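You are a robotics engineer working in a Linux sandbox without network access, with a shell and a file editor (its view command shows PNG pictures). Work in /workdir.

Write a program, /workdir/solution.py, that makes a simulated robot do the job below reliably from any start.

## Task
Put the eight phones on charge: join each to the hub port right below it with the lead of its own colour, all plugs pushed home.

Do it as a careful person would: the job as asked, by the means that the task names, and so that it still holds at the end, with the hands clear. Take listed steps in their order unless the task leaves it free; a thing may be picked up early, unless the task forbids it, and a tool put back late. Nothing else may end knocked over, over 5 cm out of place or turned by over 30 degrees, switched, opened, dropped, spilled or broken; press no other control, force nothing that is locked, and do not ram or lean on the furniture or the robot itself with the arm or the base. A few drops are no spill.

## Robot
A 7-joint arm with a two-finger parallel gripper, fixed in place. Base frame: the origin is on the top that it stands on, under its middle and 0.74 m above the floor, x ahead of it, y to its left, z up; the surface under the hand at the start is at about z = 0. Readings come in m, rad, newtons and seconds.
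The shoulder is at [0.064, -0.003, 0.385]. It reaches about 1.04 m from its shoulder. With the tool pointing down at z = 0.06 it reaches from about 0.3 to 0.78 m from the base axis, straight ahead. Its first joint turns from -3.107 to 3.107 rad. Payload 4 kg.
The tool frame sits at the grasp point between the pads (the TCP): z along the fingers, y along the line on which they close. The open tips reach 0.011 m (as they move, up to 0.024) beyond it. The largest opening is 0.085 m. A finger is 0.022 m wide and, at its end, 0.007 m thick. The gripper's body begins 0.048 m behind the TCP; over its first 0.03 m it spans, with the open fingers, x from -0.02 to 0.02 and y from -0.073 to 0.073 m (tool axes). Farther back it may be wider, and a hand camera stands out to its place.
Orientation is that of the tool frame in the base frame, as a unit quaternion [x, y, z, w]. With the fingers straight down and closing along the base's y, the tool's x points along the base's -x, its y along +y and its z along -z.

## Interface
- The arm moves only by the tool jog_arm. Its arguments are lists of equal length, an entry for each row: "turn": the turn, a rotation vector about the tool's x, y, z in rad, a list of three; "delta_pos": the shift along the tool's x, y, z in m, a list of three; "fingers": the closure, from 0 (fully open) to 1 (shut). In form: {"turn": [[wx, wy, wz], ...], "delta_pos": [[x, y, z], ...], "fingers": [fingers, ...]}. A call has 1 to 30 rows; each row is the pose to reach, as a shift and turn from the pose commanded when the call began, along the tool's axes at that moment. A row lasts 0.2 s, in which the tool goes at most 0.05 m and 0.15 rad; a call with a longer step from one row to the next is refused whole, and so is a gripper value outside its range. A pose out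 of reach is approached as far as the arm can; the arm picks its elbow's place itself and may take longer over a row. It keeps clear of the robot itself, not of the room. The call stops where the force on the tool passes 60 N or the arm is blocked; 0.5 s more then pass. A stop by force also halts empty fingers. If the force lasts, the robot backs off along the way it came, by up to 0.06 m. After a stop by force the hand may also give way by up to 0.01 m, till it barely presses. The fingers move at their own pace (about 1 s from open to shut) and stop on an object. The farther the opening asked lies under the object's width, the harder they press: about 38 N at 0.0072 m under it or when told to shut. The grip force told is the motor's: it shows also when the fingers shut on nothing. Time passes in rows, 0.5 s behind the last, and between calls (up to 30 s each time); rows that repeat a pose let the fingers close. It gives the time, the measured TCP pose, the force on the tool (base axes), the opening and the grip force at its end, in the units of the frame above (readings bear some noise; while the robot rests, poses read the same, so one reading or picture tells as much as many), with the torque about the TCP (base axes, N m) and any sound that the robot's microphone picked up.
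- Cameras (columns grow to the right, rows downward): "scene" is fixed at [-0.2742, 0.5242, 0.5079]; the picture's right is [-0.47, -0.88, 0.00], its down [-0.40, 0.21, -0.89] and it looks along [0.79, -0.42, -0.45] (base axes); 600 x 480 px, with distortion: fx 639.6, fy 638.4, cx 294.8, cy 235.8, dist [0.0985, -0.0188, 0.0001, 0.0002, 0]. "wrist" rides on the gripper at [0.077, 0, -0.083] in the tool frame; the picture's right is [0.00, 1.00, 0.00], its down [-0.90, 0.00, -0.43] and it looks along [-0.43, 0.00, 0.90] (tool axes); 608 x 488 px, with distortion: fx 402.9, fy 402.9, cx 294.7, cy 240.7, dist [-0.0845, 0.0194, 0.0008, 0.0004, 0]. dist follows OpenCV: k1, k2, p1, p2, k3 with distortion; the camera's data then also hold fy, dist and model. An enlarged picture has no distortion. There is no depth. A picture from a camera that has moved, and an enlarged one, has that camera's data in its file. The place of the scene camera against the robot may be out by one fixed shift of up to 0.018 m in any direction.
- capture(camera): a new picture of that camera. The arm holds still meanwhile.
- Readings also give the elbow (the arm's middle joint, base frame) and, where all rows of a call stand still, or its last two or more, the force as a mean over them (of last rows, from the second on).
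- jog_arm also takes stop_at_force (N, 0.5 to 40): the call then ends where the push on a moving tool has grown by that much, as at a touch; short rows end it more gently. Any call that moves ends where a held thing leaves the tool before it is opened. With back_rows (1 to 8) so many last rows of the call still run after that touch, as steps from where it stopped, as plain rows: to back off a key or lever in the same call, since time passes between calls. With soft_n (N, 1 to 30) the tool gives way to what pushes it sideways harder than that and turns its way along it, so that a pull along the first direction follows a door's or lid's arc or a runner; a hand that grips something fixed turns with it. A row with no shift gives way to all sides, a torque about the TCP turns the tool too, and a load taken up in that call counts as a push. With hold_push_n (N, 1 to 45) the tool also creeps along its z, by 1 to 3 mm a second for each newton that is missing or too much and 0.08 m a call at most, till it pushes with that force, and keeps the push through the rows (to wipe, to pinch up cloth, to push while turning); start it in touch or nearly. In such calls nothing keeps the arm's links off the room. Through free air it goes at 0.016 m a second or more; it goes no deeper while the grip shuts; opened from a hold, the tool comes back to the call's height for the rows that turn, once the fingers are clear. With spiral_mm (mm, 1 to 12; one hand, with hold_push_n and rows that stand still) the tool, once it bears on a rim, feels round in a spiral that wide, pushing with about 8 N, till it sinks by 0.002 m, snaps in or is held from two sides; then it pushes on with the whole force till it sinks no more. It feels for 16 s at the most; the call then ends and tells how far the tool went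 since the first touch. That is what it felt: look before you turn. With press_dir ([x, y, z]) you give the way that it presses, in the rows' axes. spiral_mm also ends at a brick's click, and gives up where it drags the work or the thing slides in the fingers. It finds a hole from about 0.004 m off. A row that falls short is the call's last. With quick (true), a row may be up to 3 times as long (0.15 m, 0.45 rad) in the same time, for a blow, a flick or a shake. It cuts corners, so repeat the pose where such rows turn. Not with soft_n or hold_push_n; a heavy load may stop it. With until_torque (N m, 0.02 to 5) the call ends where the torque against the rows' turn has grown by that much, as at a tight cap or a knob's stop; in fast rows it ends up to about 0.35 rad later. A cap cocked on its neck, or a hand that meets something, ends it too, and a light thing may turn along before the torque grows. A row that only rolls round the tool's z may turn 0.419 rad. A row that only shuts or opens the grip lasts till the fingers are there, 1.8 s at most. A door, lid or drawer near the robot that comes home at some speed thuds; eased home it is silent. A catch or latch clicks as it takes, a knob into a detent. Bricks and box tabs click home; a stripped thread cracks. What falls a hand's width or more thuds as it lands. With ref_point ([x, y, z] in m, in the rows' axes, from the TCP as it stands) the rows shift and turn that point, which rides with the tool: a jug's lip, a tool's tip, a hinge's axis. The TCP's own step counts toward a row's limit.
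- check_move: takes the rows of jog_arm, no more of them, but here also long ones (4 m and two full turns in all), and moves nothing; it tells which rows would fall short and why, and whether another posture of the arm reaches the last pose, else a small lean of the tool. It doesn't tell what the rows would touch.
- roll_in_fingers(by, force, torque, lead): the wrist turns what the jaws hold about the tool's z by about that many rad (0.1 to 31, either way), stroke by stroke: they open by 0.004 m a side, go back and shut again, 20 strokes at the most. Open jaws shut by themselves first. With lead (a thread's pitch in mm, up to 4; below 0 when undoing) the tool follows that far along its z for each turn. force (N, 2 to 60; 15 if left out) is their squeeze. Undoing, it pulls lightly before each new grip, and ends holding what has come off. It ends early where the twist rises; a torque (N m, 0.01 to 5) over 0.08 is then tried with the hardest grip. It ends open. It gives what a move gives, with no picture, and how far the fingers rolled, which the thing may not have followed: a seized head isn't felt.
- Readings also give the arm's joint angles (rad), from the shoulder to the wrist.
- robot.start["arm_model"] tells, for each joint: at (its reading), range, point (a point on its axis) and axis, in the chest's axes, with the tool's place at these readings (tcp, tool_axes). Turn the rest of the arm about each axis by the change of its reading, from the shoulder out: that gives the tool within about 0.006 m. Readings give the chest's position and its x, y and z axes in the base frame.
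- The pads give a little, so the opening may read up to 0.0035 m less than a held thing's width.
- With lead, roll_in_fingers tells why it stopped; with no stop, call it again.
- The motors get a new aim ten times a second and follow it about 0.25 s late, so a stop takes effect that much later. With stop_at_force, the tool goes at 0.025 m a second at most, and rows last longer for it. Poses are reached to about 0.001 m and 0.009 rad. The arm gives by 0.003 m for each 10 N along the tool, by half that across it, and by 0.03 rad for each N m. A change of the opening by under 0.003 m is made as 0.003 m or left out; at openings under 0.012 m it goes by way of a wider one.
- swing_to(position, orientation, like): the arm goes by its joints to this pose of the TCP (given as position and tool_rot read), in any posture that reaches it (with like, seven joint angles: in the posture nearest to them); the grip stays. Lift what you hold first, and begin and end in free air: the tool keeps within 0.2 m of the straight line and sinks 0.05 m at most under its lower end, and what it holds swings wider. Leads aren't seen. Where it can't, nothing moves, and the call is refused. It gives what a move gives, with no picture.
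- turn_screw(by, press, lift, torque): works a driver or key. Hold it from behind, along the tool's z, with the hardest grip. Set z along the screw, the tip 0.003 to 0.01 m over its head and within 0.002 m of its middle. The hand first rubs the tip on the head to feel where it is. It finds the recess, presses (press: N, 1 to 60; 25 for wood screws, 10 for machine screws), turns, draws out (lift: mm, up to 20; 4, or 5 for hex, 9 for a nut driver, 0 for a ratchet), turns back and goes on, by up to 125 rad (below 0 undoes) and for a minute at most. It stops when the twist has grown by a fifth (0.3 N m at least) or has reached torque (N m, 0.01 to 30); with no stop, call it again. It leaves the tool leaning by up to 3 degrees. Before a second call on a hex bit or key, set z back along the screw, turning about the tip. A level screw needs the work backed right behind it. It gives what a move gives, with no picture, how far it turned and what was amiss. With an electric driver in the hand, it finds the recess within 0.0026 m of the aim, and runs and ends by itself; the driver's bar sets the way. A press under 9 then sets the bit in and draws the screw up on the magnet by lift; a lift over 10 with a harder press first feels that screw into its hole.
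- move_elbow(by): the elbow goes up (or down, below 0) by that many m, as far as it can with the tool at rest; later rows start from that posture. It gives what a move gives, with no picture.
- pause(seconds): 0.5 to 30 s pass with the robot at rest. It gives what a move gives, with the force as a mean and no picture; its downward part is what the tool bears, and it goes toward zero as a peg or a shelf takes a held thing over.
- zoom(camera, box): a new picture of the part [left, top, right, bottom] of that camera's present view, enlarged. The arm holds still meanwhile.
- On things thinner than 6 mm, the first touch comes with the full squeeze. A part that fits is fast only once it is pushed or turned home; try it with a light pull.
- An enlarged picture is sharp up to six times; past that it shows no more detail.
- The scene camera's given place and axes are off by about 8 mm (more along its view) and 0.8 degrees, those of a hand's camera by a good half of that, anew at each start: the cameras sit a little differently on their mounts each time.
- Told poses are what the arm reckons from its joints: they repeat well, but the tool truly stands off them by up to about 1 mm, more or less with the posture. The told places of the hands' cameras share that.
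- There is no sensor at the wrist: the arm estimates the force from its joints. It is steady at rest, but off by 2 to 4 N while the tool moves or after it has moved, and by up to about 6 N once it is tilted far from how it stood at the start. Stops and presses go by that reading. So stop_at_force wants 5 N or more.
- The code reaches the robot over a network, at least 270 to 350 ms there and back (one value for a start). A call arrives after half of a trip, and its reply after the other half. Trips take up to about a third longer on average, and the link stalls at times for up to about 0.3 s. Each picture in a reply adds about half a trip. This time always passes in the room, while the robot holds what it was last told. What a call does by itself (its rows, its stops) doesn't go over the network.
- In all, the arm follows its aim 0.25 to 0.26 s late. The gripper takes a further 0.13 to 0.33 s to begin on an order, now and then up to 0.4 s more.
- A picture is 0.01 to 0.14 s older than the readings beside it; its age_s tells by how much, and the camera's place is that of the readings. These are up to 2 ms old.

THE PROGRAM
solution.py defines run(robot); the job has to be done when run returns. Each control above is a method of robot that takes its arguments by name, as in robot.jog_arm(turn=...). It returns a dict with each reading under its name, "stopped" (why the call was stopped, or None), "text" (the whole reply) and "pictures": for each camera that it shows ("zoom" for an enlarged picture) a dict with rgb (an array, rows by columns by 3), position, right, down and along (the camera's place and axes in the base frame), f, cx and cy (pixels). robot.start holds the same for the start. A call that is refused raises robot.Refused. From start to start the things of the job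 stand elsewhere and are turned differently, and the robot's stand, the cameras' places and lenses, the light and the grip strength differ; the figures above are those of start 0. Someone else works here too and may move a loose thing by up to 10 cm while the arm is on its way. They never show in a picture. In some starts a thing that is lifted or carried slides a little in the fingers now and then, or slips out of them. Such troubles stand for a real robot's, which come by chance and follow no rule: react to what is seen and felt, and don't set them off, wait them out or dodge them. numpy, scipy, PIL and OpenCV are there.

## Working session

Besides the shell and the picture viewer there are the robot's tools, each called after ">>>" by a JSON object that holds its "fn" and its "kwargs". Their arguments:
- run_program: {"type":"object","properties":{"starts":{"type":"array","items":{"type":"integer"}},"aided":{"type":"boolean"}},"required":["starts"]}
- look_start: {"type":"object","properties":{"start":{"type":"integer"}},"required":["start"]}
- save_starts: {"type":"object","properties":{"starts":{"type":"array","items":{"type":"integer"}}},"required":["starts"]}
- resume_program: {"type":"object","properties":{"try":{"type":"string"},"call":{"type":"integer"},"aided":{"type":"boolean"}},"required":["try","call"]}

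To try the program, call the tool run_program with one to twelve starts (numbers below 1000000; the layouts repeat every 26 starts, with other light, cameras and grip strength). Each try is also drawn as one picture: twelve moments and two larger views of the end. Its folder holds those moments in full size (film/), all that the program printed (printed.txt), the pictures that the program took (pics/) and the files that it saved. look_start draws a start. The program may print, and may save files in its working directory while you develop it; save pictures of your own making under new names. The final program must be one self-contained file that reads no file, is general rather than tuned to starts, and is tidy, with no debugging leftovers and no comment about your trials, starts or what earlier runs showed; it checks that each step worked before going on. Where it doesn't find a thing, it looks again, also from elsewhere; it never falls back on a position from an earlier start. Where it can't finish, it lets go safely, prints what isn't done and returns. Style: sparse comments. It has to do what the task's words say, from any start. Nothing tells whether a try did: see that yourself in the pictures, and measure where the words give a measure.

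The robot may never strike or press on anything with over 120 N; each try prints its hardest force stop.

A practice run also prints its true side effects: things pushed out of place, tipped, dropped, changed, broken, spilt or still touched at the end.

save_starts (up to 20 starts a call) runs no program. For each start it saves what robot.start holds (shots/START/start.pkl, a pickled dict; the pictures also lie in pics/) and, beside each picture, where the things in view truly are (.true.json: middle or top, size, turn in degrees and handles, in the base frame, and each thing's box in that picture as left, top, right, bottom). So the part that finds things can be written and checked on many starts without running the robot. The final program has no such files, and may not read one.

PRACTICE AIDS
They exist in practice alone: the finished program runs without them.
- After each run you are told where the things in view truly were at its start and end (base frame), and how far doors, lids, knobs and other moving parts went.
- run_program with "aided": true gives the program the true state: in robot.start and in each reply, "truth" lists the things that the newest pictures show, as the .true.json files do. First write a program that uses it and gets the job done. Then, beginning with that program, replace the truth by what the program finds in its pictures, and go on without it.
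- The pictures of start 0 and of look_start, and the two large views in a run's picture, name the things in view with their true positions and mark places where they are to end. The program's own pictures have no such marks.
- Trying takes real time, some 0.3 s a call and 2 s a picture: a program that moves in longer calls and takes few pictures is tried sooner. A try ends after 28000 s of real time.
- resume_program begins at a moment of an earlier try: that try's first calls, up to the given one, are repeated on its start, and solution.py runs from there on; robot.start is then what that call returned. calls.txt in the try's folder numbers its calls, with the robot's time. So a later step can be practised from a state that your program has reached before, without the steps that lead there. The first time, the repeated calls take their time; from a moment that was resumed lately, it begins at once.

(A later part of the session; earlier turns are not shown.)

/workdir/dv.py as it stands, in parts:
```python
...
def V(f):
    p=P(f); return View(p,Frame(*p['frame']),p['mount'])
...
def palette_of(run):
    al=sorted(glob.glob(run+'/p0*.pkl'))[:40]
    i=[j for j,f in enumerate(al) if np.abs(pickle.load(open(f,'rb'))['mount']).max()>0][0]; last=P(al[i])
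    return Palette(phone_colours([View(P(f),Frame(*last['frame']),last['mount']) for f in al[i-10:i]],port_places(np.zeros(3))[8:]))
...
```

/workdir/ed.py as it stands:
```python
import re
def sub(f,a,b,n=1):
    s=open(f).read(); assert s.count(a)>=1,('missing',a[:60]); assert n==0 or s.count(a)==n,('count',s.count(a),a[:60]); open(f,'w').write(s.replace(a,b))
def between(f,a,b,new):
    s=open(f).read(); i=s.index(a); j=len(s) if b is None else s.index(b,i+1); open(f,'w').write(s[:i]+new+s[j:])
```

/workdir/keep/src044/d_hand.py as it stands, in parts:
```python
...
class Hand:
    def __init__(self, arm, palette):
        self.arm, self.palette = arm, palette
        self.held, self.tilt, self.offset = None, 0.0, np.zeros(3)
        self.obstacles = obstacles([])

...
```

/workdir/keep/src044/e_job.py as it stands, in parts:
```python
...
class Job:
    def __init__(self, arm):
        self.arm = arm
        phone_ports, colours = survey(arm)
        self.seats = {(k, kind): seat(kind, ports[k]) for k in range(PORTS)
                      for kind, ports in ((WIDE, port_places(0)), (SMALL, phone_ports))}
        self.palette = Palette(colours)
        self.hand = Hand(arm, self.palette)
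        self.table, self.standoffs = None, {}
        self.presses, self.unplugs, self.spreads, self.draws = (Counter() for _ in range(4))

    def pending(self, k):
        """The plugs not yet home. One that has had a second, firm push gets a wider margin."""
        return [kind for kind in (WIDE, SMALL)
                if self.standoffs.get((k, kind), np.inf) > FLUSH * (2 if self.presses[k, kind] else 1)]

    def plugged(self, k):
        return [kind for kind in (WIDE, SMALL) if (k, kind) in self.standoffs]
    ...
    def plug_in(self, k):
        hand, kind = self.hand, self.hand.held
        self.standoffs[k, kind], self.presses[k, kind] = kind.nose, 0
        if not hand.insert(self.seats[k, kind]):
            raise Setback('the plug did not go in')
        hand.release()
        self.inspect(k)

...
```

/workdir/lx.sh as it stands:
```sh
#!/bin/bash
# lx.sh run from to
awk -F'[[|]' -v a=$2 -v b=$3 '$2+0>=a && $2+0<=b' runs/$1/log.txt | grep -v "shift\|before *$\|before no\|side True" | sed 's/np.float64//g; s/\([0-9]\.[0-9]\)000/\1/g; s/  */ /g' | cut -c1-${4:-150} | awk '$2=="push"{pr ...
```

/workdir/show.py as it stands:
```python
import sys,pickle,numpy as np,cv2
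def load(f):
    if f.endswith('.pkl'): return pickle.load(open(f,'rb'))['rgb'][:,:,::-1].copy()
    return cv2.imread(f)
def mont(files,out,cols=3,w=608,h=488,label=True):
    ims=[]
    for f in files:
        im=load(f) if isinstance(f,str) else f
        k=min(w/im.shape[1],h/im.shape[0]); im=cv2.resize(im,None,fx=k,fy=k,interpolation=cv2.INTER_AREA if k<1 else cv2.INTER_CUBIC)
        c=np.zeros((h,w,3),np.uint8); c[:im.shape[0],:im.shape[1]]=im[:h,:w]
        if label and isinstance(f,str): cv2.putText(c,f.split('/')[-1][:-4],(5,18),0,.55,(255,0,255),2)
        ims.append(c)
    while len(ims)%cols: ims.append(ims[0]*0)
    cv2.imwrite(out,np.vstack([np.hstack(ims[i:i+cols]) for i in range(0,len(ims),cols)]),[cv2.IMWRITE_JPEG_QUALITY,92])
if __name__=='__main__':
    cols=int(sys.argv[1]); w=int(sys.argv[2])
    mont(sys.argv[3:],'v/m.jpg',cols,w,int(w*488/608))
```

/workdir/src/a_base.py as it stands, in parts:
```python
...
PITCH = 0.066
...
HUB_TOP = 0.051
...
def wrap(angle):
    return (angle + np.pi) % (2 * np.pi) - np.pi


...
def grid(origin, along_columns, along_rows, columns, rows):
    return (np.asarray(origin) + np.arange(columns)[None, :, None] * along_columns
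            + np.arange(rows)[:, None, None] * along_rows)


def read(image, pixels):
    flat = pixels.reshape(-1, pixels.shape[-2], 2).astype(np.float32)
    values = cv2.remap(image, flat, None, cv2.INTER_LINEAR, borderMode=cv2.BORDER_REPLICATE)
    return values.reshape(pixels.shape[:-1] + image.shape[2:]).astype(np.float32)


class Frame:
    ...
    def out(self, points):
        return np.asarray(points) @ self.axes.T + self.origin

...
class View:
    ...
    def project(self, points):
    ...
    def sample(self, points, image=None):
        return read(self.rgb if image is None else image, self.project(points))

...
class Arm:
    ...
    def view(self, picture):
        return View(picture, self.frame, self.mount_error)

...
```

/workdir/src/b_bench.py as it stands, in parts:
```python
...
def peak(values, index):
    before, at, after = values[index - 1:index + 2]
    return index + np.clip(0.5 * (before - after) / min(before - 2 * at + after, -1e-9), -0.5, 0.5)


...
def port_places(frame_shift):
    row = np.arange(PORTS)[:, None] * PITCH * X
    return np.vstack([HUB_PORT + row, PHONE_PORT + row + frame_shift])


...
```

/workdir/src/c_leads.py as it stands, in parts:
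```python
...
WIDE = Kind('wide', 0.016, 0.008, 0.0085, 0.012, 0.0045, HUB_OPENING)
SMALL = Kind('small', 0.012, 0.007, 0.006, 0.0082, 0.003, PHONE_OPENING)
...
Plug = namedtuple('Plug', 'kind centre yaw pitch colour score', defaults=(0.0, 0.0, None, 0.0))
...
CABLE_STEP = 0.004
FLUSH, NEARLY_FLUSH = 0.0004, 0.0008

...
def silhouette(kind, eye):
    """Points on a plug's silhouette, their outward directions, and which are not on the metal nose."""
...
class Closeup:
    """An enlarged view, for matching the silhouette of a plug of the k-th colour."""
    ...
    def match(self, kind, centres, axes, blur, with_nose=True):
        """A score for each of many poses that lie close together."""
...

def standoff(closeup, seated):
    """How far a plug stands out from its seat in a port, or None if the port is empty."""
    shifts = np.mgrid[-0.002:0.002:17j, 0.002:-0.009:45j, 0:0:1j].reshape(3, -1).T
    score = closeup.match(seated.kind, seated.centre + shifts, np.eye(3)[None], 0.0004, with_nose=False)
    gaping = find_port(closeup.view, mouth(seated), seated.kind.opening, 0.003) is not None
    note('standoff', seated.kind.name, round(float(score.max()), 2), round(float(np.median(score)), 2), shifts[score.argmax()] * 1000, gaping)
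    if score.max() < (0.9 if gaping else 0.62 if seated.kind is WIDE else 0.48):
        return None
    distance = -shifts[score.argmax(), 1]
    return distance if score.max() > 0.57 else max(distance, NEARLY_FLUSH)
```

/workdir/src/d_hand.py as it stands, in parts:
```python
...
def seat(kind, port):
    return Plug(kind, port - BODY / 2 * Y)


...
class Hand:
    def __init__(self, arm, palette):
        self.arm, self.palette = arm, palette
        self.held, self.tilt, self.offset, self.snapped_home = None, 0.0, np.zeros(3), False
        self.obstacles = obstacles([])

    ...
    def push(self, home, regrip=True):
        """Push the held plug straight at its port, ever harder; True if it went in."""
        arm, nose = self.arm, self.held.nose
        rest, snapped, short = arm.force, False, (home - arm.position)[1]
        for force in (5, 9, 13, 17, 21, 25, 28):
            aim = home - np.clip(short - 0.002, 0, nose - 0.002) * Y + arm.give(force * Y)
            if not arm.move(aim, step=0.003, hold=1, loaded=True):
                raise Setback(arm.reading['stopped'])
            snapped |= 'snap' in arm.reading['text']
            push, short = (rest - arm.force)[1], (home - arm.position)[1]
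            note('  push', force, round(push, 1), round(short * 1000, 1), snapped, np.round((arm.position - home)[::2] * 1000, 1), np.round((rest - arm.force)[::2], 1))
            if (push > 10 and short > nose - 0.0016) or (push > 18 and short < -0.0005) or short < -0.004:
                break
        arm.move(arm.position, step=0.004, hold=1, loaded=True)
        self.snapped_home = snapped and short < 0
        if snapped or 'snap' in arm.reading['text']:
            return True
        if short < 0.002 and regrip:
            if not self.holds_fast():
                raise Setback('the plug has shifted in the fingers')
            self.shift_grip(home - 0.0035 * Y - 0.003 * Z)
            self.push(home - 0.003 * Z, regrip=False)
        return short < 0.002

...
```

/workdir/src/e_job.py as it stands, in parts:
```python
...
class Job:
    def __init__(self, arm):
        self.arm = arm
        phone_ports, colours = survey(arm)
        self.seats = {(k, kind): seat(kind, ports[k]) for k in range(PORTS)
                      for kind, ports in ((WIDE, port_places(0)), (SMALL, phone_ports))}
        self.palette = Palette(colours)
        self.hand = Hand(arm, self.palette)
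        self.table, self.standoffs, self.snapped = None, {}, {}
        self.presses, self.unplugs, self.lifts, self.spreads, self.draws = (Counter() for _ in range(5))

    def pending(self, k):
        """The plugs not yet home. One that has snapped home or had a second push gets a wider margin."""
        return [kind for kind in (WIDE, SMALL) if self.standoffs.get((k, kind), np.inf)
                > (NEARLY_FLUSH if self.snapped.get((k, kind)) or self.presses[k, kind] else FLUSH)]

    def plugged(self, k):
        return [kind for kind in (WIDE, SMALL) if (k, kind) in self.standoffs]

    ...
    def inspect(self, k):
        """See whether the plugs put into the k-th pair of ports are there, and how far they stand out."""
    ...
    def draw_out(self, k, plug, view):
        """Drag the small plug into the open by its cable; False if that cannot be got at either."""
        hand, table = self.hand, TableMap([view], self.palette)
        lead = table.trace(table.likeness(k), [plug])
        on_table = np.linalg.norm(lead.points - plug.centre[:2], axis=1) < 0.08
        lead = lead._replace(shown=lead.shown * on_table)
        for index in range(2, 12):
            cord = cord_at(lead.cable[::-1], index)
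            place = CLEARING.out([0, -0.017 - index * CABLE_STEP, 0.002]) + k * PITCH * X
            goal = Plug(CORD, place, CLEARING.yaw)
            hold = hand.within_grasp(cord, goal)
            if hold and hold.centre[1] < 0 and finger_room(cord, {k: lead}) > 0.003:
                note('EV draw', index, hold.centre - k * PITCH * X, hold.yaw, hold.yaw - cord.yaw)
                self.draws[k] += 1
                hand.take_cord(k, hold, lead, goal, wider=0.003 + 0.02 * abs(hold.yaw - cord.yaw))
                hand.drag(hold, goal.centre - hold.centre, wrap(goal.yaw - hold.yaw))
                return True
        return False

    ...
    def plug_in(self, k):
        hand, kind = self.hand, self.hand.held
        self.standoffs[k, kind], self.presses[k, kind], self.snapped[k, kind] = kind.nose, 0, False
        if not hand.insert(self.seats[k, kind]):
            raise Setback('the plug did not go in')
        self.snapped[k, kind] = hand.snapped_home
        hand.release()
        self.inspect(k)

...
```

View /workdir/v/m.jpg

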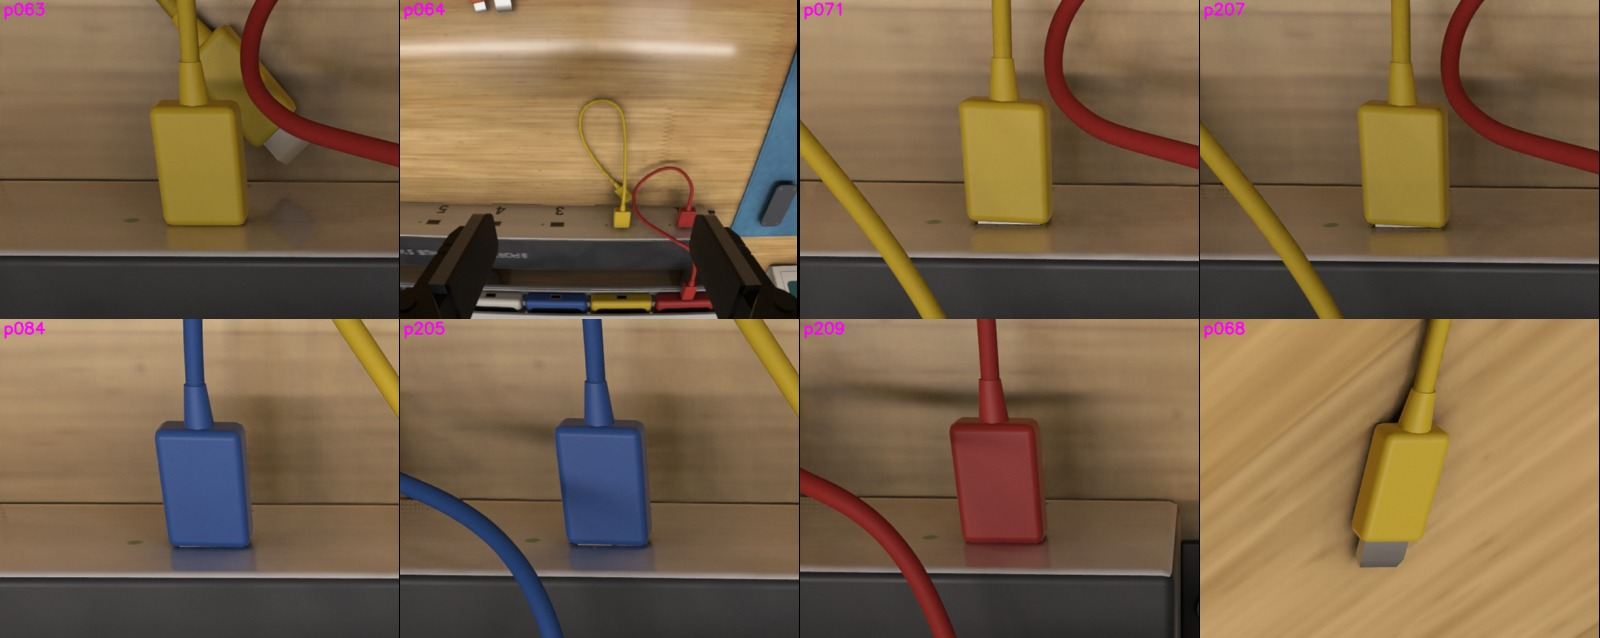

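```bash
cd /workdir && cat src/b_bench.py | sed -n '1,240p' | awk '/^def (find_port|peak)/{skip=1} /^def /&&!/find_port|peak/{skip=0} !skip' | tail -125; cat dv.py
```

```text
        return score.max(), at + [column - 80, row - 80], normal

    _, at, normal = max(map(match, np.arange(-0.018, 0.0181, 0.001)), key=lambda m: m[0])
    steps = np.arange(-5, 5.1, 0.25)
    profile = read(image, at[:, None] + steps[:, None] * normal[:, None])
    slope = ndimage.gaussian_filter1d(profile, 3, order=1, mode='nearest')
    offset = [steps[0] + 0.25 * peak(s, 1 + s[1:-1].argmax()) for s in slope]
    return at + np.array(offset)[:, None] * normal, normal


def port_places(frame_shift):
    row = np.arange(PORTS)[:, None] * PITCH * X
    return np.vstack([HUB_PORT + row, PHONE_PORT + row + frame_shift])


def calibrate(pictures, frame):
    """Fit the camera's mount and the bench frame. Returns both, and the phones' ports."""
    points = finger_edges()[0]
    fingers, normal = find_fingers(pictures)

    def finger_misfit(state):
        misfit = []
        for picture in pictures:
            origin, axes = picture['tool']
            at = View(picture, Frame(), state[:6]).project(origin + points @ axes.T)
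            misfit.append(((at - fingers) * normal).sum(1))
        return np.mean(misfit, 0)

    def misfit(state, sightings):
        bench = Frame(state[6:9], state[9])
        places = port_places(state[10:13])
        ports = [(View(pictures[i], bench, state[:6]).project(places[list(seen)])
                  - np.array(list(seen.values()))).ravel() for i, seen in sightings.items()]
        return np.concatenate(ports + [finger_misfit(state), (state - prior) / spread])

    prior = np.r_[np.zeros(6), frame.origin, frame.yaw, np.zeros(3)]
    spread = np.array([0.02] * 3 + [0.02] * 3 + [0.05, 0.05, 0.001, 0.2] + [0.003] * 3)
    shift = least_squares(lambda s: finger_misfit(np.r_[s, 0, 0, 0]), np.zeros(3), x_scale=0.01).x
    state = np.r_[shift, prior[3:]]
    for radius, count in ((0.014, PORTS), (0.004, 2 * PORTS), (0.002, 2 * PORTS)):
        places = port_places(state[10:13])
        sightings = {}
        for i, picture in enumerate(pictures):
            view = View(picture, Frame(state[6:9], state[9]), state[:6])
            for k in range(count):
                port = find_port(view, places[k], HUB_OPENING if k < PORTS else PHONE_OPENING, radius)
                if port is not None:
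                    sightings.setdefault(i, {})[k] = view.project(port)
        if not sightings:
            return None
        state = least_squares(misfit, state, args=(sightings,), loss='cauchy', f_scale=0.7,
                              x_scale=spread).x
    bench = Frame(state[6:9], state[9])
    places = port_places(state[10:13])
    sideways = [[] for _ in places]
    for i, seen in sightings.items():
        view = View(pictures[i], bench, state[:6])
        for k, pixel in seen.items():
            at = view.project(places[k])
            if np.linalg.norm(pixel - at) < (1.5 if k < PORTS else 4):
                step = view.project(places[k] + 0.001 * X) - at
                sideways[k].append(0.001 * (pixel - at) @ step / (step @ step))
    note('calib', state, [len(s) for s in sideways], np.array([np.median(s or [0]) for s in sideways]) * 1000, np.abs(finger_misfit(state)).mean(), np.median(np.abs(misfit(state, sightings))))
    if not all(sideways[:PORTS]):
        return None
    places[PORTS:, 0] += [np.median(s) if len(s) > 1 else 0.0 for s in sideways[PORTS:]]
    return state[:6], bench, places[PORTS:]


def phone_colours(views, ports):
    """The colour of each phone's case beside its port."""
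    colours = []
    for port in ports:
        points = port + np.outer([-20, -16, -12, -9, 9, 12, 16, 20], 0.001 * X)
        near = sorted(views, key=lambda view: np.linalg.norm(view.origin - port))
        samples = [view.sample(points) for view in near if view.clear(points).all()]
        colours.append(np.median(samples[:3], (0, 1)))
    return colours


def viewing_pose(arm, position, yaw, tilt):
    """The nearest pose within reach, found by drawing the wrist toward or from the shoulder."""
    position, axes = np.array(position, float), tool_axes(yaw, tilt)
    for _ in range(40):
        if arm.stretch(position, axes) < -0.005:
            break
        away = (position - axes[:, 2] * WRIST_TO_TCP - arm.frame.into(SHOULDER)) * [1, 1, 0]
        distance = np.linalg.norm(away)
        position += away / distance * (0.008 if distance < 0.4 else -0.008)
    return position, axes


def survey(arm):
    """Find the bench and calibrate; leaves the arm in the bench frame."""
    for bearing in (0.35, -0.45, 1.0, -1.1, 0.0):
        arm.use_frame(Frame())
        arm.set_opening(OPENING)
        arm.swing(turn_z(bearing) @ [0.48, 0.0, 0.42], bearing - 0.35, 0.0)
        score, frame = find_rack(arm.look())
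        note('rack', score, frame.origin, frame.yaw)
        if score < 0.45 or frame.into(SHOULDER)[1] > 0.05:
            continue
        arm.use_frame(frame)
        arm.move(*viewing_pose(arm, [0.23, 0.02, 0.42], 0.0, -0.15))
        score, better = find_rack(arm.look())
        note('rack', score, better.origin, better.yaw)
        if score < 0.55:
            continue
        arm.use_frame(Frame(frame.out(better.origin), frame.yaw + better.yaw))
        pictures = []
        for x, y, z, yaw, tilt in ((0.04, -0.04, 0.16, 0.0, 0.3), (0.07, 0.02, 0.15, 0.0, 0.35),
                                   (0.18, -0.03, 0.14, 0.45, 0.3), (0.2, 0.02, 0.15, 0.0, 0.4),
                                   (0.3, -0.03, 0.14, -0.45, 0.3), (0.33, 0.02, 0.15, 0.0, 0.45),
                                   (0.44, 0.01, 0.15, 0.0, 0.5), (0.42, -0.07, 0.12, 0.0, 0.45),
                                   (0.25, -0.2, 0.22, 0.0, 0.1), (0.15, -0.25, 0.25, 0.0, -0.1)):
            arm.move(*viewing_pose(arm, [x, y, z], yaw, tilt))
            pictures.append(arm.look().picture)
        result = calibrate(pictures, arm.frame)
        if result:
            arm.mount_error, bench, phone_ports = result
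            arm.calibrated = True
            arm.use_frame(bench)
            return phone_ports, phone_colours([arm.view(p) for p in pictures], phone_ports)
        arm.move(arm.aim * [1, 1, 0] + 0.35 * Z)
    raise Trouble('the rack and its hub were not found')
import pickle,glob,sys,numpy as np,cv2,time
from show import mont
np.set_printoptions(precision=4,suppress=True,linewidth=200)
for f in sorted(glob.glob('/workdir/src/[a-z]_*.py')): exec(compile(open(f).read(),f,'exec'))
def note(*a): print(*a)
def P(f):
    p=pickle.load(open(f,'rb'))
    if 'png' in p: p['rgb']=cv2.imdecode(p.pop('png'),1)[:,:,::-1].copy()
    return p
def V(f):
    p=P(f); return View(p,Frame(*p['frame']),p['mount'])
def bgr(im): return np.clip(im,0,255).astype(np.uint8)[:,:,::-1].copy()
SC=[]
NAMES='red yellow blue white green purple orange black'.split()
def palette_of(run):
    al=sorted(glob.glob(run+'/p0*.pkl'))[:40]
    i=[j for j,f in enumerate(al) if np.abs(pickle.load(open(f,'rb'))['mount']).max()>0][0]; last=P(al[i])
    return Palette(phone_colours([View(P(f),Frame(*last['frame']),last['mount']) for f in al[i-10:i]],port_places(np.zeros(3))[8:]))
def draw(tm,leads,k=1.0):
    im=cv2.resize(bgr(tm.rgb),None,fx=k,fy=k)
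    px=lambda p: np.round((tm.pixels(p)+.5)*k).astype(np.int32)
    for l in leads.values():
        for q,v in zip(px(l.cable),l.shown): cv2.circle(im,tuple(q),1,(255,255,0) if v>.4 else (255,0,255),-1)
        for p in l.plugs.values():
            R=turn_z(p.yaw); w=p.kind.width/2
            cv2.polylines(im,[px(p.centre+np.array([[-w,-.011,0],[w,-.011,0],[w,.011,0],[0,.02,0],[-w,.011,0]])@R.T)],True,(255,0,255) if p.kind is WIDE else (255,255,0),1)
    im=im[::-1].copy()
    for j,l in leads.items():
        for p in l.plugs.values():
            q=px(p.centre); cv2.putText(im,'%s%.0f'%('RYBWGPOK'[j],p.score*100),(q[0]-14,im.shape[0]-q[1]-int(22*k)),0,.4,(0,0,0),1)
    return im
```

```bash
cd /workdir && cat > t44.py <<'E'
from dv import *
import re
steps=np.linspace(-0.004,0.004,65)
def prof(view,p):
    pts=p+np.outer(np.linspace(-0.014,0.014,15),X)
    lines=view.sample(pts[:,None]+steps[:,None]*Y).mean(2)
    return np.median(ndimage.gaussian_filter1d(lines,1.5,axis=1,order=1,mode='nearest'),0)
rows=[]
for r in sorted(glob.glob('runs/04[456]_start*')):
    L=open(r+'/log.txt').read().split('\n')
    for i,l in enumerate(L):
        m=re.search(r'^\[(\d+)\|(\d+)\] standoff (\w+) ([\d.]+) ([\d.]+) \[(.*)\] False',l)
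        if m and float(m[4])>0.55:
            k=int(next(re.search(r'inspect (\d)',x)[1] for x in L[i:i+8] if 'inspect' in x))
            v=V(r+'/p%03d.pkl'%int(m[2])); so=-float(m[6].split()[1])
            p=np.array([k*PITCH,0,HUB_TOP]) if m[3]=='wide' else np.array([k*PITCH,0.068,0.088])
            rows.append((r[5:],int(m[2]),m[3],k,so,prof(v,p)))
pickle.dump(rows,open('t44.pkl','wb'))
for kind in('wide','small'):
    R=[r for r in rows if r[2]==kind]; Pm=np.array([r[5] for r in R])
    print(kind,len(R),np.round(Pm.mean(0)[::2],0))
    e=steps[(Pm.argmin(1) if kind=='wide' else Pm.argmax(1))]*1000; so=np.array([r[4] for r in R])
    print(' edge',np.percentile(e,[0,1,10,50,90,99,100]),'so',np.percentile(so,[0,1,10,50,90,99,100]))
    print(' corr',np.corrcoef(e,so)[0,1],np.polyfit(e,so,1),' sum',np.percentile(so+e,[0,1,10,50,90,99,100]))
E
python3 t44.py
```

```text
wide 1232 [  1.   1.   1.   1.   1.   1.   0.   0.   0.   0.   0.   0.   0.   0.   1.   3.   5.   6.   4.  -0. -11. -20. -14.  -2.   3.   4.   3.   1.  -1.  -2.  -1.  -0.  -0.]
 edge [0.     0.5    0.875  1.25   1.5    1.8363 2.    ] so [-1.75 -1.5  -1.   -0.25 -0.    0.5   2.  ]
 corr -0.5717920086156421 [-0.9828  0.7744]  sum [-0.25   0.     0.25   1.     1.125  1.25   2.625]
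small 862 [-0. -1. -1. -2. -1. -1. -0. -0.  0.  0.  1.  1.  4.  8. 10.  8.  5.  3.  2.  4.  7. 10. 11. 10.  7.  4.  1.  0. -0. -0. -0. -0. -0.]
 edge [-1.5   -1.125 -0.75  -0.25   1.5    1.875  2.375] so [-2.   -1.75 -1.25 -1.   -0.5   0.    0.5 ]
 corr -0.13350431691687004 [-0.0456 -0.8941]  sum [-1.875 -1.75  -1.625 -1.25   0.625  0.875  1.875]
```

```bash
cd /workdir && cat > t45.py <<'E'
import pickle,numpy as np
np.set_printoptions(precision=2,suppress=True,linewidth=200)
rows=pickle.load(open('t44.pkl','rb')); steps=np.linspace(-4,4,65)
for kind in('wide','small'):
  for k in range(8):
    R=[r for r in rows if r[2]==kind and r[3]==k and '320' not in r[0]]; Pm=np.array([r[5] for r in R]); so=np.array([r[4] for r in R])
    if kind=='wide': e=steps[Pm.argmin(1)]
    else:
        Q=Pm[:,:-16]+Pm[:,16:]; e=steps[:-16][Q.argmax(1)]
    print(kind,k,len(R),'so',np.percentile(so,[0,5,50,95,100]),'sum',np.percentile(so+e,[0,5,25,50,75,95,100]))
    for r,x in zip(R,so+e):
        if x>np.median(so+e)+0.55: print('      ',r[0],r[1],r[4],x)
E
python3 t45.py
```

```text
wide 0 142 so [-1.   -0.75 -0.25 -0.    0.25] sum [0.75 0.88 0.88 1.   1.   1.12 1.12]
wide 1 144 so [-1.   -0.75 -0.25 -0.    0.75] sum [0.75 0.88 0.88 1.   1.12 1.12 2.  ]
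       046_start353 71 0.75 2.0
       046_start353 92 0.25 1.875
       046_start353 207 -0.0 1.875
wide 2 140 so [-1.5  -1.25 -0.75  0.    0.  ] sum [0.12 0.25 0.34 0.5  1.   1.12 1.25]
       044_start322 89 -0.25 1.125
       044_start323 100 -0.0 1.125
       044_start323 209 -0.0 1.125
       044_start330 122 -0.25 1.125
       044_start333 82 -0.5 1.125
       044_start334 115 -0.0 1.125
       045_start342 88 -0.0 1.125
       045_start345 94 -0.25 1.125
       045_start345 233 -0.0 1.125
       045_start346 102 -0.25 1.125
       045_start348 89 -0.0 1.25
       045_start348 218 -0.0 1.125
       046_start353 84 -0.25 1.125
       046_start353 90 -0.25 1.125
       046_start353 111 -0.5 1.125
       046_start353 205 -0.25 1.125
       046_start356 216 -0.0 1.125
wide 3 140 so [-0.75 -0.5  -0.25  0.    0.  ] sum [0.62 0.88 0.88 1.   1.   1.12 1.12]
wide 4 141 so [-1.5  -1.25 -1.    0.    0.  ] sum [-0.25  0.    0.12  0.25  0.38  1.12  1.25]
       044_start317 165 -0.25 1.125
       044_start318 161 -0.25 1.0
       044_start318 182 -0.25 1.0
       044_start323 159 -0.25 1.0
       044_start324 159 -0.0 1.125
       044_start324 205 -0.0 1.25
       044_start329 199 -0.25 1.0
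       044_start337 159 -0.0 0.875
       044_start337 211 -0.0 1.0
       045_start339 132 -0.5 1.0
       045_start339 205 -0.5 1.0
       045_start341 201 -0.25 1.125
       045_start342 153 -0.25 1.125
       045_start342 205 -0.0 1.0
       045_start344 144 -0.5 1.0
       045_start344 213 -0.75 1.125
       045_start346 259 -0.0 1.125
       045_start347 153 -0.25 1.125
       045_start348 168 -0.25 1.125
       045_start348 214 -0.0 1.125
       045_start349 153 -0.0 1.0
       046_start350 144 -0.25 1.125
       046_start350 165 -0.25 1.125
       046_start350 229 -0.0 1.125
       046_start351 126 -0.25 1.0
       046_start351 153 -0.5 1.0
       046_start351 205 -0.25 1.0
       046_start353 155 -0.5 1.125
       046_start353 201 -0.0 1.125
       046_start354 179 -0.25 1.0
       046_start354 225 -0.25 1.0
       046_start358 147 -0.25 1.0
       046_start358 193 -0.25 1.125
wide 5 140 so [-1.   -0.75 -0.25  0.    0.25] sum [0.25 0.74 1.   1.   1.12 1.12 1.25]
wide 6 141 so [-0.75 -0.5  -0.25  0.    0.25] sum [0.75 0.88 0.88 1.   1.12 1.12 1.25]
wide 7 110 so [-1.75 -1.5  -1.   -0.5   1.25] sum [-0.25  0.    0.12  0.25  0.38  0.5   2.62]
       045_start349 183 1.25 2.625
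small 0 107 so [-1.5  -1.25 -0.75 -0.5  -0.5 ] sum [-1.75 -1.62 -1.5  -1.38 -1.25 -1.12 -0.12]
       045_start340 41 -0.5 -0.125
       045_start340 66 -0.5 -0.5
       045_start340 220 -0.5 -0.5
small 1 105 so [-1.5  -1.25 -1.   -0.5  -0.5 ] sum [-1.75 -1.62 -1.5  -1.38 -1.25 -1.12 -1.12]
small 2 105 so [-1.75 -1.5  -1.   -0.75 -0.5 ] sum [-1.88 -1.75 -1.62 -1.5  -1.38 -1.25 -1.12]
small 3 105 so [-1.5  -1.25 -1.   -0.5  -0.5 ] sum [-1.88 -1.75 -1.62 -1.5  -1.38 -1.25 -1.12]
small 4 105 so [-1.5  -1.25 -1.   -0.5  -0.5 ] sum [-1.75 -1.62 -1.5  -1.5  -1.38 -1.25 -1.12]
small 5 105 so [-1.5  -1.5  -1.   -0.75 -0.5 ] sum [-1.88 -1.75 -1.62 -1.62 -1.5  -1.38 -1.12]
small 6 106 so [-1.5  -1.25 -0.75 -0.5  -0.25] sum [-1.75 -1.62 -1.5  -1.38 -1.25 -1.12 -1.12]
small 7 70 so [-2.   -1.89 -1.   -0.25  0.  ] sum [-2.5  -2.38 -1.62 -1.5  -1.25 -1.   -0.75]
       046_start352 188 -0.0 -0.75
```

```bash
cd /workdir && cat > t46.py <<'E'
from dv import *
import re
steps=np.linspace(-0.004,0.004,65)
rows=pickle.load(open('t44.pkl','rb')); out=[]; pal={}
def parts(cl,kind,centres,blur=0.0004):
    view=cl.view
    points,outward,painted=silhouette(kind,view.origin-centres[0])
    at=view.project(centres[:,None]+points); step=view.project(centres[0]+points+blur*outward)-at[0]
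    change=read(cl.layers,at-step)-read(cl.layers,at+step); edge=np.linalg.norm(change[...,:3],axis=2)
    s=(edge/(edge+0.8)+0.5*painted*change[...,3])
    front=painted&(outward[:,1]>0.5); rear=painted&(outward[:,1]<-0.5); side=painted&~front&~rear
    return s[:,front].sum(1),s[:,rear].sum(1),s[:,side].sum(1),(front.sum(),rear.sum(),side.sum())
shifts=np.mgrid[-0.002:0.002:17j,0.002:-0.005:57j,0:0:1j].reshape(3,-1).T
for run,pic,kind,k,so,pr in rows[::1]:
    if '044' in run[:3]: continue
    if run not in pal:
        st=[l for l in open('runs/'+run+'/log.txt') if 'calib' in l][-1]
        pal={run:(palette_of('runs/'+run),np.array(st.split('calib [')[1].split(']')[0].split(),float)[10:13])}
    K=WIDE if kind=='wide' else SMALL
    goal=seat(K,port_places(pal[run][1])[k+(8 if K is SMALL else 0)])
    cl=Closeup(V('runs/%s/p%03d.pkl'%(run,pic)),pal[run][0],k)
    f,r,s,n=parts(cl,K,goal.centre+shifts)
    out.append((run,pic,kind,k,so,pr,-shifts[(f+s).argmax(),1]*1000,-shifts[(r+s).argmax(),1]*1000,pal[run][1]))
print(n); pickle.dump(out,open('t46.pkl','wb'))
E
time python3 t46.py; cat > t47.py <<'E'
import pickle,numpy as np
np.set_printoptions(precision=2,suppress=True,linewidth=200)
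rows=pickle.load(open('t46.pkl','rb')); steps=np.linspace(-4,4,65)
print(np.percentile([r[8]*1000 for r in rows],[0,50,100],axis=0))
for kind in('wide','small'):
  for k in range(8):
    R=[r for r in rows if r[2]==kind and r[3]==k]; Pm=np.array([r[5] for r in R])
    e=steps[Pm.argmin(1)] if kind=='wide' else steps[:-16][(Pm[:,:-16]+Pm[:,16:]).argmax(1)]
    off=np.array([r[8][1]*1000 for r in R])*(kind=='small')
    f,b=np.array([r[6:8] for r in R]).T+e-off
    print(kind,k,'front',np.percentile(f,[0,5,50,95,100]),'rear',np.percentile(b,[0,5,50,95,100]))
    for r,x,y in zip(R,f,b):
        if (x>np.median(f)+0.55 and y>np.median(b)+.3): print('      ',r[0],r[1],r[4],'%.2f %.2f'%(x,y))
E
python3 t47.py
```

```text
(np.int64(6), np.int64(2), np.int64(34))
[[-0.1 -0.3  0. ]
 [ 0.  -0.1  0.1]
 [ 0.1  0.   0.3]]
wide 0 front [0.12 0.75 1.   1.13 1.25] rear [0.75 0.75 1.   1.   1.12]
wide 1 front [0.87 0.88 1.   1.12 2.12] rear [0.75 0.87 1.   1.12 1.88]
       046_start353 71 0.75 2.12 1.75
       046_start353 92 0.25 2.12 1.88
       046_start353 207 -0.0 2.12 1.62
wide 2 front [0.25 0.84 1.12 1.25 1.38] rear [0.12 0.25 0.5  1.   1.12]
wide 3 front [0.88 1.   1.   1.12 1.25] rear [-0.13  0.12  0.25  0.5   1.  ]
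wide 4 front [-0.25 -0.13  0.31  1.25  1.38] rear [-0.38 -0.38  0.12  1.    1.12]
       045_start339 205 -0.5 1.00 0.87
       045_start341 155 -0.75 1.25 1.00
       045_start342 153 -0.25 1.25 1.00
       045_start342 205 -0.0 1.12 0.87
       045_start344 144 -0.5 1.12 1.00
       045_start348 141 -1.0 1.12 0.88
       045_start348 168 -0.25 1.12 1.00
       045_start348 214 -0.0 1.12 1.00
       045_start349 126 -1.0 1.00 0.88
       045_start349 153 -0.0 1.12 0.75
       046_start350 165 -0.25 1.25 1.12
       046_start351 126 -0.25 1.12 0.75
       046_start353 155 -0.5 1.38 1.12
       046_start353 201 -0.0 1.25 1.00
       046_start357 177 -0.75 1.12 0.87
       046_start358 147 -0.25 1.12 0.75
       046_start358 193 -0.25 1.12 0.88
       046_start361 159 -1.25 1.25 0.88
wide 5 front [0.88 1.   1.12 1.12 1.25] rear [-0.13  0.12  0.87  1.    1.  ]
wide 6 front [0.87 0.88 1.   1.12 1.12] rear [0.75 0.87 1.   1.12 1.25]
wide 7 front [-0.25 -0.03  0.12  0.53  2.62] rear [-0.38 -0.25  0.37  1.    2.5 ]
       045_start349 183 1.25 2.62 2.50
       046_start357 219 -0.25 0.87 1.00
small 0 front [-1.65 -1.52 -1.32 -1.03 -0.5 ] rear [-1.77 -1.62 -1.4  -1.03  0.  ]
       045_start340 41 -0.5 -0.50 0.00
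       045_start340 66 -0.5 -0.63 -0.25
       045_start340 220 -0.5 -0.63 -0.50
small 1 front [-1.65 -1.52 -1.3  -1.15 -1.02] rear [-1.65 -1.57 -1.35 -1.15 -1.02]
small 2 front [-1.65 -1.64 -1.4  -1.18 -1.07] rear [-1.9  -1.82 -1.54 -1.33 -1.27]
small 3 front [-1.9  -1.65 -1.38 -1.12 -0.82] rear [-2.02 -1.9  -1.4  -1.15 -0.95]
small 4 front [-1.65 -1.52 -1.38 -1.15 -0.82] rear [-2.02 -1.88 -1.53 -1.3  -0.82]
small 5 front [-1.77 -1.69 -1.5  -1.24 -1.07] rear [-2.02 -1.9  -1.65 -1.4  -1.27]
small 6 front [-1.65 -1.57 -1.38 -1.11 -1.07] rear [-1.77 -1.7  -1.4  -1.07 -1.  ]
small 7 front [-2.65 -2.52 -2.17 -1.01 -1.  ] rear [-2.15 -2.11 -1.55 -1.03 -0.82]
       045_start341 196 -0.25 -1.02 -0.90
       045_start346 254 -1.0 -1.18 -1.18
real	0m48.852s
user	0m48.396s
sys	0m0.366s
```

```bash
cd /workdir && cat > t48.py <<'E'
from dv import *
rows=pickle.load(open('t46.pkl','rb')); out=[]; pal={}
shifts=np.mgrid[-0.002:0.002:17j,0.002:-0.009:45j,0:0:1j].reshape(3,-1).T
for run,pic,kind,k,so,pr,_,_,off in rows:
    if run not in pal: pal={run:palette_of('runs/'+run)}
    K=WIDE if kind=='wide' else SMALL
    goal=seat(K,port_places(off)[k+(8 if K is SMALL else 0)])
    cl=Closeup(V('runs/%s/p%03d.pkl'%(run,pic)),pal[run],k)
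    out.append((run,pic,kind,k,so,pr,off,[cl.match(K,goal.centre+shifts,np.eye(3)[None],b,with_nose=False).reshape(17,45) for b in (0.0004,0.0002)]))
pickle.dump(out,open('t48.pkl','wb'))
E
python3 t48.py; cat > t49.py <<'E'
import pickle,numpy as np
np.set_printoptions(precision=2,suppress=True,linewidth=200)
rows=pickle.load(open('t48.pkl','rb')); steps=np.linspace(-4,4,65); ys=-np.linspace(2,-9,45)
for b,tau in((0,.01),(0,.025),(1,.003),(1,.015)):
 print('blur',b,'tau',tau)
 for kind in('wide','small'):
  s='';o=''
  for k in range(8):
    R=[r for r in rows if r[2]==kind and r[3]==k]; Pm=np.array([r[5] for r in R])
    e=steps[Pm.argmin(1)] if kind=='wide' else steps[:-16][(Pm[:,:-16]+Pm[:,16:]).argmax(1)]
    S=np.array([r[7][b].max(0) for r in R]); w=np.exp((S-S.max(1,keepdims=True))/tau)
    f=(w*ys).sum(1)/w.sum(1)+e
    s+=' %d[%.2f %.2f %.2f]'%(k,*np.percentile(f,[2,50,95]))
    o+=''.join(' %s/%d/%d:%.2f'%(r[0][-3:],k,r[1],x) for r,x in zip(R,f) if x>np.median(f)+.6 and (r[0][-3:] in('353','340','349','352')))
  print(' ',kind,s);print('      ',o[:300])
E
python3 t49.py
```

```text
blur 0 tau 0.01
  wide  0[0.81 0.99 1.09] 1[0.88 0.99 1.11] 2[0.25 0.58 1.09] 3[0.69 0.97 1.08] 4[0.05 0.39 0.84] 5[0.52 0.94 1.08] 6[0.89 1.01 1.10] 7[-0.09 0.22 0.49]
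        353/1/71:1.90 353/1/92:1.95 353/1/207:1.92 353/2/111:1.19 353/2/205:1.21 353/4/155:1.12 353/4/201:1.01 349/7/183:2.56
  small  0[-1.66 -1.39 -1.02] 1[-1.63 -1.39 -1.21] 2[-1.75 -1.47 -1.30] 3[-1.73 -1.44 -1.24] 4[-1.72 -1.44 -1.25] 5[-1.77 -1.55 -1.35] 6[-1.71 -1.42 -1.21] 7[-2.09 -1.47 -1.26]
        340/0/41:-0.22 340/0/66:-0.48 340/0/220:-0.58
blur 0 tau 0.025
  wide  0[0.74 0.92 1.03] 1[0.87 0.98 1.08] 2[0.32 0.60 0.95] 3[0.60 0.88 1.02] 4[0.16 0.44 0.69] 5[0.49 0.75 0.95] 6[0.87 0.99 1.08] 7[-0.06 0.22 0.47]
        353/1/71:1.84 353/1/92:1.91 353/1/207:1.88 349/7/183:2.40
  small  0[-1.67 -1.39 -1.01] 1[-1.63 -1.39 -1.21] 2[-1.76 -1.47 -1.29] 3[-1.73 -1.45 -1.22] 4[-1.72 -1.43 -1.23] 5[-1.75 -1.53 -1.36] 6[-1.72 -1.43 -1.22] 7[-1.83 -1.51 -1.32]
        340/0/41:-0.21 340/0/66:-0.50 340/0/220:-0.60
blur 1 tau 0.003
  wide  0[0.88 1.00 1.12] 1[0.87 1.00 1.12] 2[0.29 1.00 1.22] 3[0.88 1.00 1.12] 4[0.12 0.95 1.13] 5[0.84 1.00 1.12] 6[0.88 1.00 1.12] 7[-0.00 0.25 0.39]
        353/1/71:2.00 353/1/92:1.88 353/1/207:1.88 349/7/183:2.62
  small  0[-1.74 -1.39 -1.04] 1[-1.73 -1.39 -1.25] 2[-1.75 -1.50 -1.26] 3[-1.76 -1.50 -1.25] 4[-1.75 -1.49 -1.25] 5[-1.75 -1.50 -1.32] 6[-1.75 -1.50 -1.25] 7[-1.86 -1.38 -1.21]
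        340/0/41:-0.29 340/0/66:-0.61 340/0/220:-0.52
blur 1 tau 0.015
  wide  0[0.84 0.99 1.09] 1[0.87 1.00 1.12] 2[0.46 0.87 1.09] 3[0.88 1.00 1.11] 4[0.25 0.65 0.94] 5[0.73 0.96 1.08] 6[0.88 1.00 1.12] 7[0.05 0.24 0.43]
        353/1/71:1.92 353/1/92:1.91 353/1/207:1.89 349/7/183:2.58
  small  0[-1.71 -1.42 -1.05] 1[-1.67 -1.42 -1.25] 2[-1.76 -1.46 -1.30] 3[-1.80 -1.48 -1.27] 4[-1.74 -1.45 -1.26] 5[-1.73 -1.52 -1.33] 6[-1.75 -1.46 -1.25] 7[-1.91 -1.47 -1.31]
        340/0/41:-0.24 340/0/66:-0.63 340/0/220:-0.66
```

```bash
cd /workdir && cat > t50.py <<'E'
from dv import *
rows=pickle.load(open('t44.pkl','rb'))
steps=np.linspace(-0.004,0.004,33)
def drift(view,p,sign,sig):
    pts=p+np.outer(np.linspace(-0.022,0.022,23),X)
    lines=view.sample(pts[:,None]+steps[:,None]*Y).mean(2)
    slope=sign*np.median(ndimage.gaussian_filter1d(lines,sig,axis=1,order=1,mode='nearest'),0)
    return (steps[0]+0.00025*peak(slope,1+slope[1:-1].argmax()))*1000,slope
out=[]
for run,pic,kind,k,so,pr in rows:
    v=V('runs/%s/p%03d.pkl'%(run,pic))
    if kind=='wide': r=[drift(v,np.array([k*PITCH,0.001,HUB_TOP]),-1,s) for s in(1,2)]
    else: r=[drift(v,np.array([k*PITCH,y,z]),1,s) for y,z,s in((0.0675,0.088,4),(0.0675,0.088,5),(0.0485,0.0735,1),(0.0485,0.0735,3))]
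    out.append((run,pic,kind,k,so,r))
for kind in('wide','small'):
    R=[r for r in out if r[2]==kind]
    for j in range(len(R[0][5])):
        f=np.array([r[4]+r[5][j][0] for r in R]); print(kind,j,np.round(np.percentile(f,[0,1,10,50,90,99,100]),2),np.round(np.mean([r[5][j][1] for r in R],0)[::2]))
        print('    ',' '.join('%s/%d/%d:%.2f'%(r[0][-3:],r[3],r[1],x) for r,x in zip(R,f) if x>np.median(f)+.5)[:400])
E
python3 t50.py; sed -n '/^def peak/,/^def /p' src/b_bench.py
```

```text
wide 0 [-1.27 -0.97 -0.79 -0.05  0.12  0.29  1.66] [-0. -1. -0. -0. -1. -3. -9. -7. 21. 25. -4. -6.  2.  2.  0.  0.  0.]
     320/4/1119:1.66 320/4/1212:0.82 320/4/1213:0.49 320/4/1223:0.79 349/7/183:1.60 353/1/71:1.07 353/1/92:0.84 353/1/207:0.85
wide 1 [-1.25 -0.93 -0.76 -0.03  0.14  0.32  1.69] [-0. -0. -0. -1. -1. -4. -6.  0. 14. 15.  3. -2. -0.  1.  1.  0.  0.]
     320/4/1119:1.69 320/4/1212:0.84 320/4/1213:0.51 320/4/1223:0.81 349/7/183:1.64 353/1/71:1.09 353/1/92:0.87 353/1/207:0.87
small 0 [-0.72 -0.52 -0.04  0.67  0.96  1.19  2.07] [-1. -1. -1. -1.  0.  2.  5.  7. 10. 11. 12. 12. 12. 10.  7.  4.  2.]
     340/0/41:2.07 340/0/66:1.69 340/7/202:1.19 340/7/206:1.24 340/0/220:1.71 342/7/200:1.21 343/7/200:1.22 352/7/188:1.49 355/7/209:1.20 355/7/213:1.18 358/7/184:1.32
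small 1 [-0.51 -0.26  0.07  0.44  0.73  1.01  1.79] [-1. -1. -1.  0.  1.  3.  5.  7.  9. 10. 11. 11. 11.  9.  7.  5.  3.]
     330/7/272:0.96 330/7/276:0.97 334/7/206:0.94 340/0/41:1.79 340/0/66:1.44 340/7/202:0.98 340/7/206:1.09 340/0/220:1.42 342/7/200:1.05 343/7/200:1.05 352/7/188:1.30 353/7/196:0.96 355/7/209:1.01 355/7/213:1.01 358/7/184:1.17 358/7/188:0.97
small 2 [0.86 1.62 1.81 2.02 2.22 2.47 3.22] [-0. -0. -0. -0. -0.  0.  2.  8.  7.  2.  7.  9. -7.  3. 20.  3. -1.]
     320/5/1307:2.54 320/5/1334:2.54 320/5/1359:2.53 320/5/1380:2.55 340/0/41:3.22 340/0/66:2.87 340/0/220:2.94 352/7/188:2.54 358/7/184:2.55
small 3 [-1.98 -1.21 -0.5   2.08  2.31  2.6   3.38] [-0. -0. -0.  0.  0.  1.  3.  5.  6.  6.  5.  4.  4.  5.  6.  5.  2.]
     320/5/1307:2.62 320/5/1334:2.64 320/5/1380:2.64 340/0/41:3.38 340/0/66:3.00 340/0/220:3.10 343/7/200:2.62 344/0/222:2.61 352/7/188:2.59 358/7/184:2.66
def peak(values, index):
    before, at, after = values[index - 1:index + 2]
    return index + np.clip(0.5 * (before - after) / min(before - 2 * at + after, -1e-9), -0.5, 0.5)


def finger_edges():
```

```bash
cd /workdir && python3 - <<'E'
from ed import *
c='src/c_leads.py'; e='src/e_job.py'; d='src/d_hand.py'
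sub(c,"FLUSH, NEARLY_FLUSH = 0.0004, 0.0008","FLUSH, NEARLY_FLUSH = 0.0006, 0.0011")
sub(d,'''        self.snapped_home = snapped and short < 0
''','')
sub(d,"self.offset, self.snapped_home = None, 0.0, np.zeros(3), False","self.offset = None, 0.0, np.zeros(3)")
sub(e,"        self.snapped[k, kind] = hand.snapped_home\n","")
sub(e,"self.standoffs[k, kind], self.presses[k, kind], self.snapped[k, kind] = kind.nose, 0, False","self.standoffs[k, kind], self.presses[k, kind] = kind.nose, 0")
sub(e,"self.table, self.standoffs, self.snapped = None, {}, {}","self.table, self.standoffs = None, {}")
between(e,'        """The plugs not yet home.','    def plugged','''        """The plugs not yet home. One that has had a second, firm push gets a wider margin."""
        return [kind for kind in (WIDE, SMALL)
                if self.standoffs.get((k, kind), np.inf) > (NEARLY_FLUSH if self.presses[k, kind] else FLUSH)]

''')
sub(e,'''wrap(goal.yaw - hold.yaw))
                return True''','''wrap(goal.yaw - hold.yaw))
                self.inspect(k)
                return True''')
sub(c,'''def standoff(closeup, seated):''','''def drift(view, seated):
    """How far along y a picture of a port is off, by the hub's top edge or the lip under the phones."""
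    y, z, sign = (0.001, HUB_TOP, -1) if seated.kind is WIDE else (0.0505, 0.0735, 1)
    strip = view.sample(grid([seated.centre[0] - 0.022, y - 0.0025, z], 0.00025 * Y, 0.002 * X, 21, 23))
    slope = sign * np.median(ndimage.gaussian_filter1d(strip.mean(2), 1, order=1, mode='nearest'), 0)
    return 0.00025 * peak(slope, 1 + slope[1:-1].argmax()) - 0.0025


def standoff(closeup, seated):''')
sub(c,"distance = -shifts[score.argmax(), 1]\n","distance = drift(closeup.view, seated) - shifts[score.argmax(), 1]\n")
E
python3 build.py dev; cat > t51.py <<'E'
from dv import *
rows=pickle.load(open('t44.pkl','rb'))
for kind,K in(('wide',WIDE),('small',SMALL)):
    R=[r for r in rows if r[2]==kind]
    f=np.array([r[4]+1000*drift(V('runs/%s/p%03d.pkl'%r[:2]),Plug(K,np.array([r[3]*PITCH,0,0]))) for r in R])
    print(kind,np.round(np.percentile(f,[0,1,10,50,90,99,100]),2),' '.join('%s/%d/%d:%.2f'%(r[0][-3:],r[3],r[1],x) for r,x in zip(R,f) if x>.45))
E
python3 t51.py; ./lx.sh 046_start355 620 760 150 | grep -v "standoff\|side\|turn"
```

```text
1713 lines
wide [-1.27 -0.97 -0.79 -0.05  0.12  0.29  1.66] 320/4/1119:1.66 320/4/1212:0.82 320/4/1213:0.49 320/4/1223:0.79 349/7/183:1.60 353/1/71:1.07 353/1/92:0.84 353/1/207:0.85
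small [-1.14 -0.38 -0.19  0.02  0.22  0.47  1.21] 320/5/1307:0.54 320/5/1334:0.54 320/5/1359:0.53 320/5/1380:0.55 340/0/41:1.21 340/0/66:0.87 340/0/220:0.94 352/7/188:0.54 358/7/184:0.55
[620|182] sight [-0.1 0. 0. ] 0.3458
3.9/6.1 11.0/4.5 16.3/3.7 19.8/2.9 21.0/0.3 
[628|182] ! jog_arm None ['heard: snap']
24.6/-1.6 
[633|183] inspect 7 [-1.2, -1000.0]
[640|187] close 7 small [ 0.0581 -0.0888 0.0035] yaw -39 pitch -0 score 1.02 
[643|187] grip small 0.0122 tilt 0.50 strain -0.052 [-2.4993 -1.0017 1.2 ] [ 0.1202 -0.4109 0.1339] [ 0.1 1.4 -0.4 0.8 0. 0.6 -2.3]
[644|187] ! jog_arm stopped in row 9: the held thing left the tool; the commanded pose is now the measured one []
[644|187] SETBACK 7 stopped in row 9: the held thing left the tool; the commanded pose is now the measured one 
[648|188] inspect 7 [-1.2, -1000.0]
[655|192] close 7 small [ 0.0696 -0.0543 0.0049] yaw -31 pitch -8 score 0.70 
[655|192] SETBACK 7 the plug does not show clearly 
[659|193] inspect 7 [-1.2, -1000.0]
[659|193] EV unplug 0
[663|193] grip wide 0.0160 tilt 0.35 strain 0.010 [0.0999 0.2001 0. ] [-0.7133 -0.7457 0.3528] [ 0.2 1.5 -0.4 0.3 0.1 1.2 -1.8]
[664|193] ! jog_arm None ['heard: pop']
[669|194] sight [-0.2 0. 0.2] 0.3612
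4.1/5.6 7.6/3.5 12.7/1.9 
[675|194] ! jog_arm None ['heard: snap']
11.8/-2.4 14.9/-2.5 19.4/-2.7 
[682|195] inspect 7 [-1.0, -1000.0]
[685|197] inspect 6 [-0.2, -0.8]
[692|201] close 7 small [ 0.0623 -0.0733 0.0036] yaw -22 pitch 1 score 0.87 
[695|201] grip small 0.0125 tilt 0.65 strain -0.023 [-1.3994 -0.901 4. ] [ 1.5179 -0.9478 1.9205] [-0. 1.5 -0.6 0.6 -0. 0.8 -1.9]
[695|201] SETBACK 7 a finger has landed on something 
[702|202] inspect 7 [-1.2, -1000.0]
[709|206] close 7 small [ 0.0567 -0.0891 0.0035] yaw -46 pitch -0 score 1.04 
[712|206] grip small 0.0122 tilt 0.50 strain -0.065 [-1.8986 -2.0013 0.5 ] [ 0.0523 -0.2096 0.0381] [ 0.1 1.4 -0.4 0.9 0.2 0.5 -2.6]
[715|207] sight [-0.1 0. -0.2] 0.5038
5.9/4.9 10.3/4.0 
[720|207] ! jog_arm None ['heard: snap']
10.2/0.5 16.2/0.2 19.3/-0.0 22.0/-0.2 24.9/-0.6 
[730|209] inspect 7 [-1.0, -0.8]
[733|211] inspect 6 [-0.2, -1.0]
[736|213] inspect 7 [-1.0, -0.5]
[739|215] inspect 6 [-0.2, -1.2]
[742|217] inspect 5 [-0.8, -1.5]
[745|219] inspect 4 [-1.2, -1.0]
[748|221] inspect 3 [-0.2, -1.0]
[751|223] inspect 2 [-1.0, -1.2]
[754|225] inspect 1 [-0.2, -1.0]
[757|227] inspect 0 [-0.0, -0.8]
```

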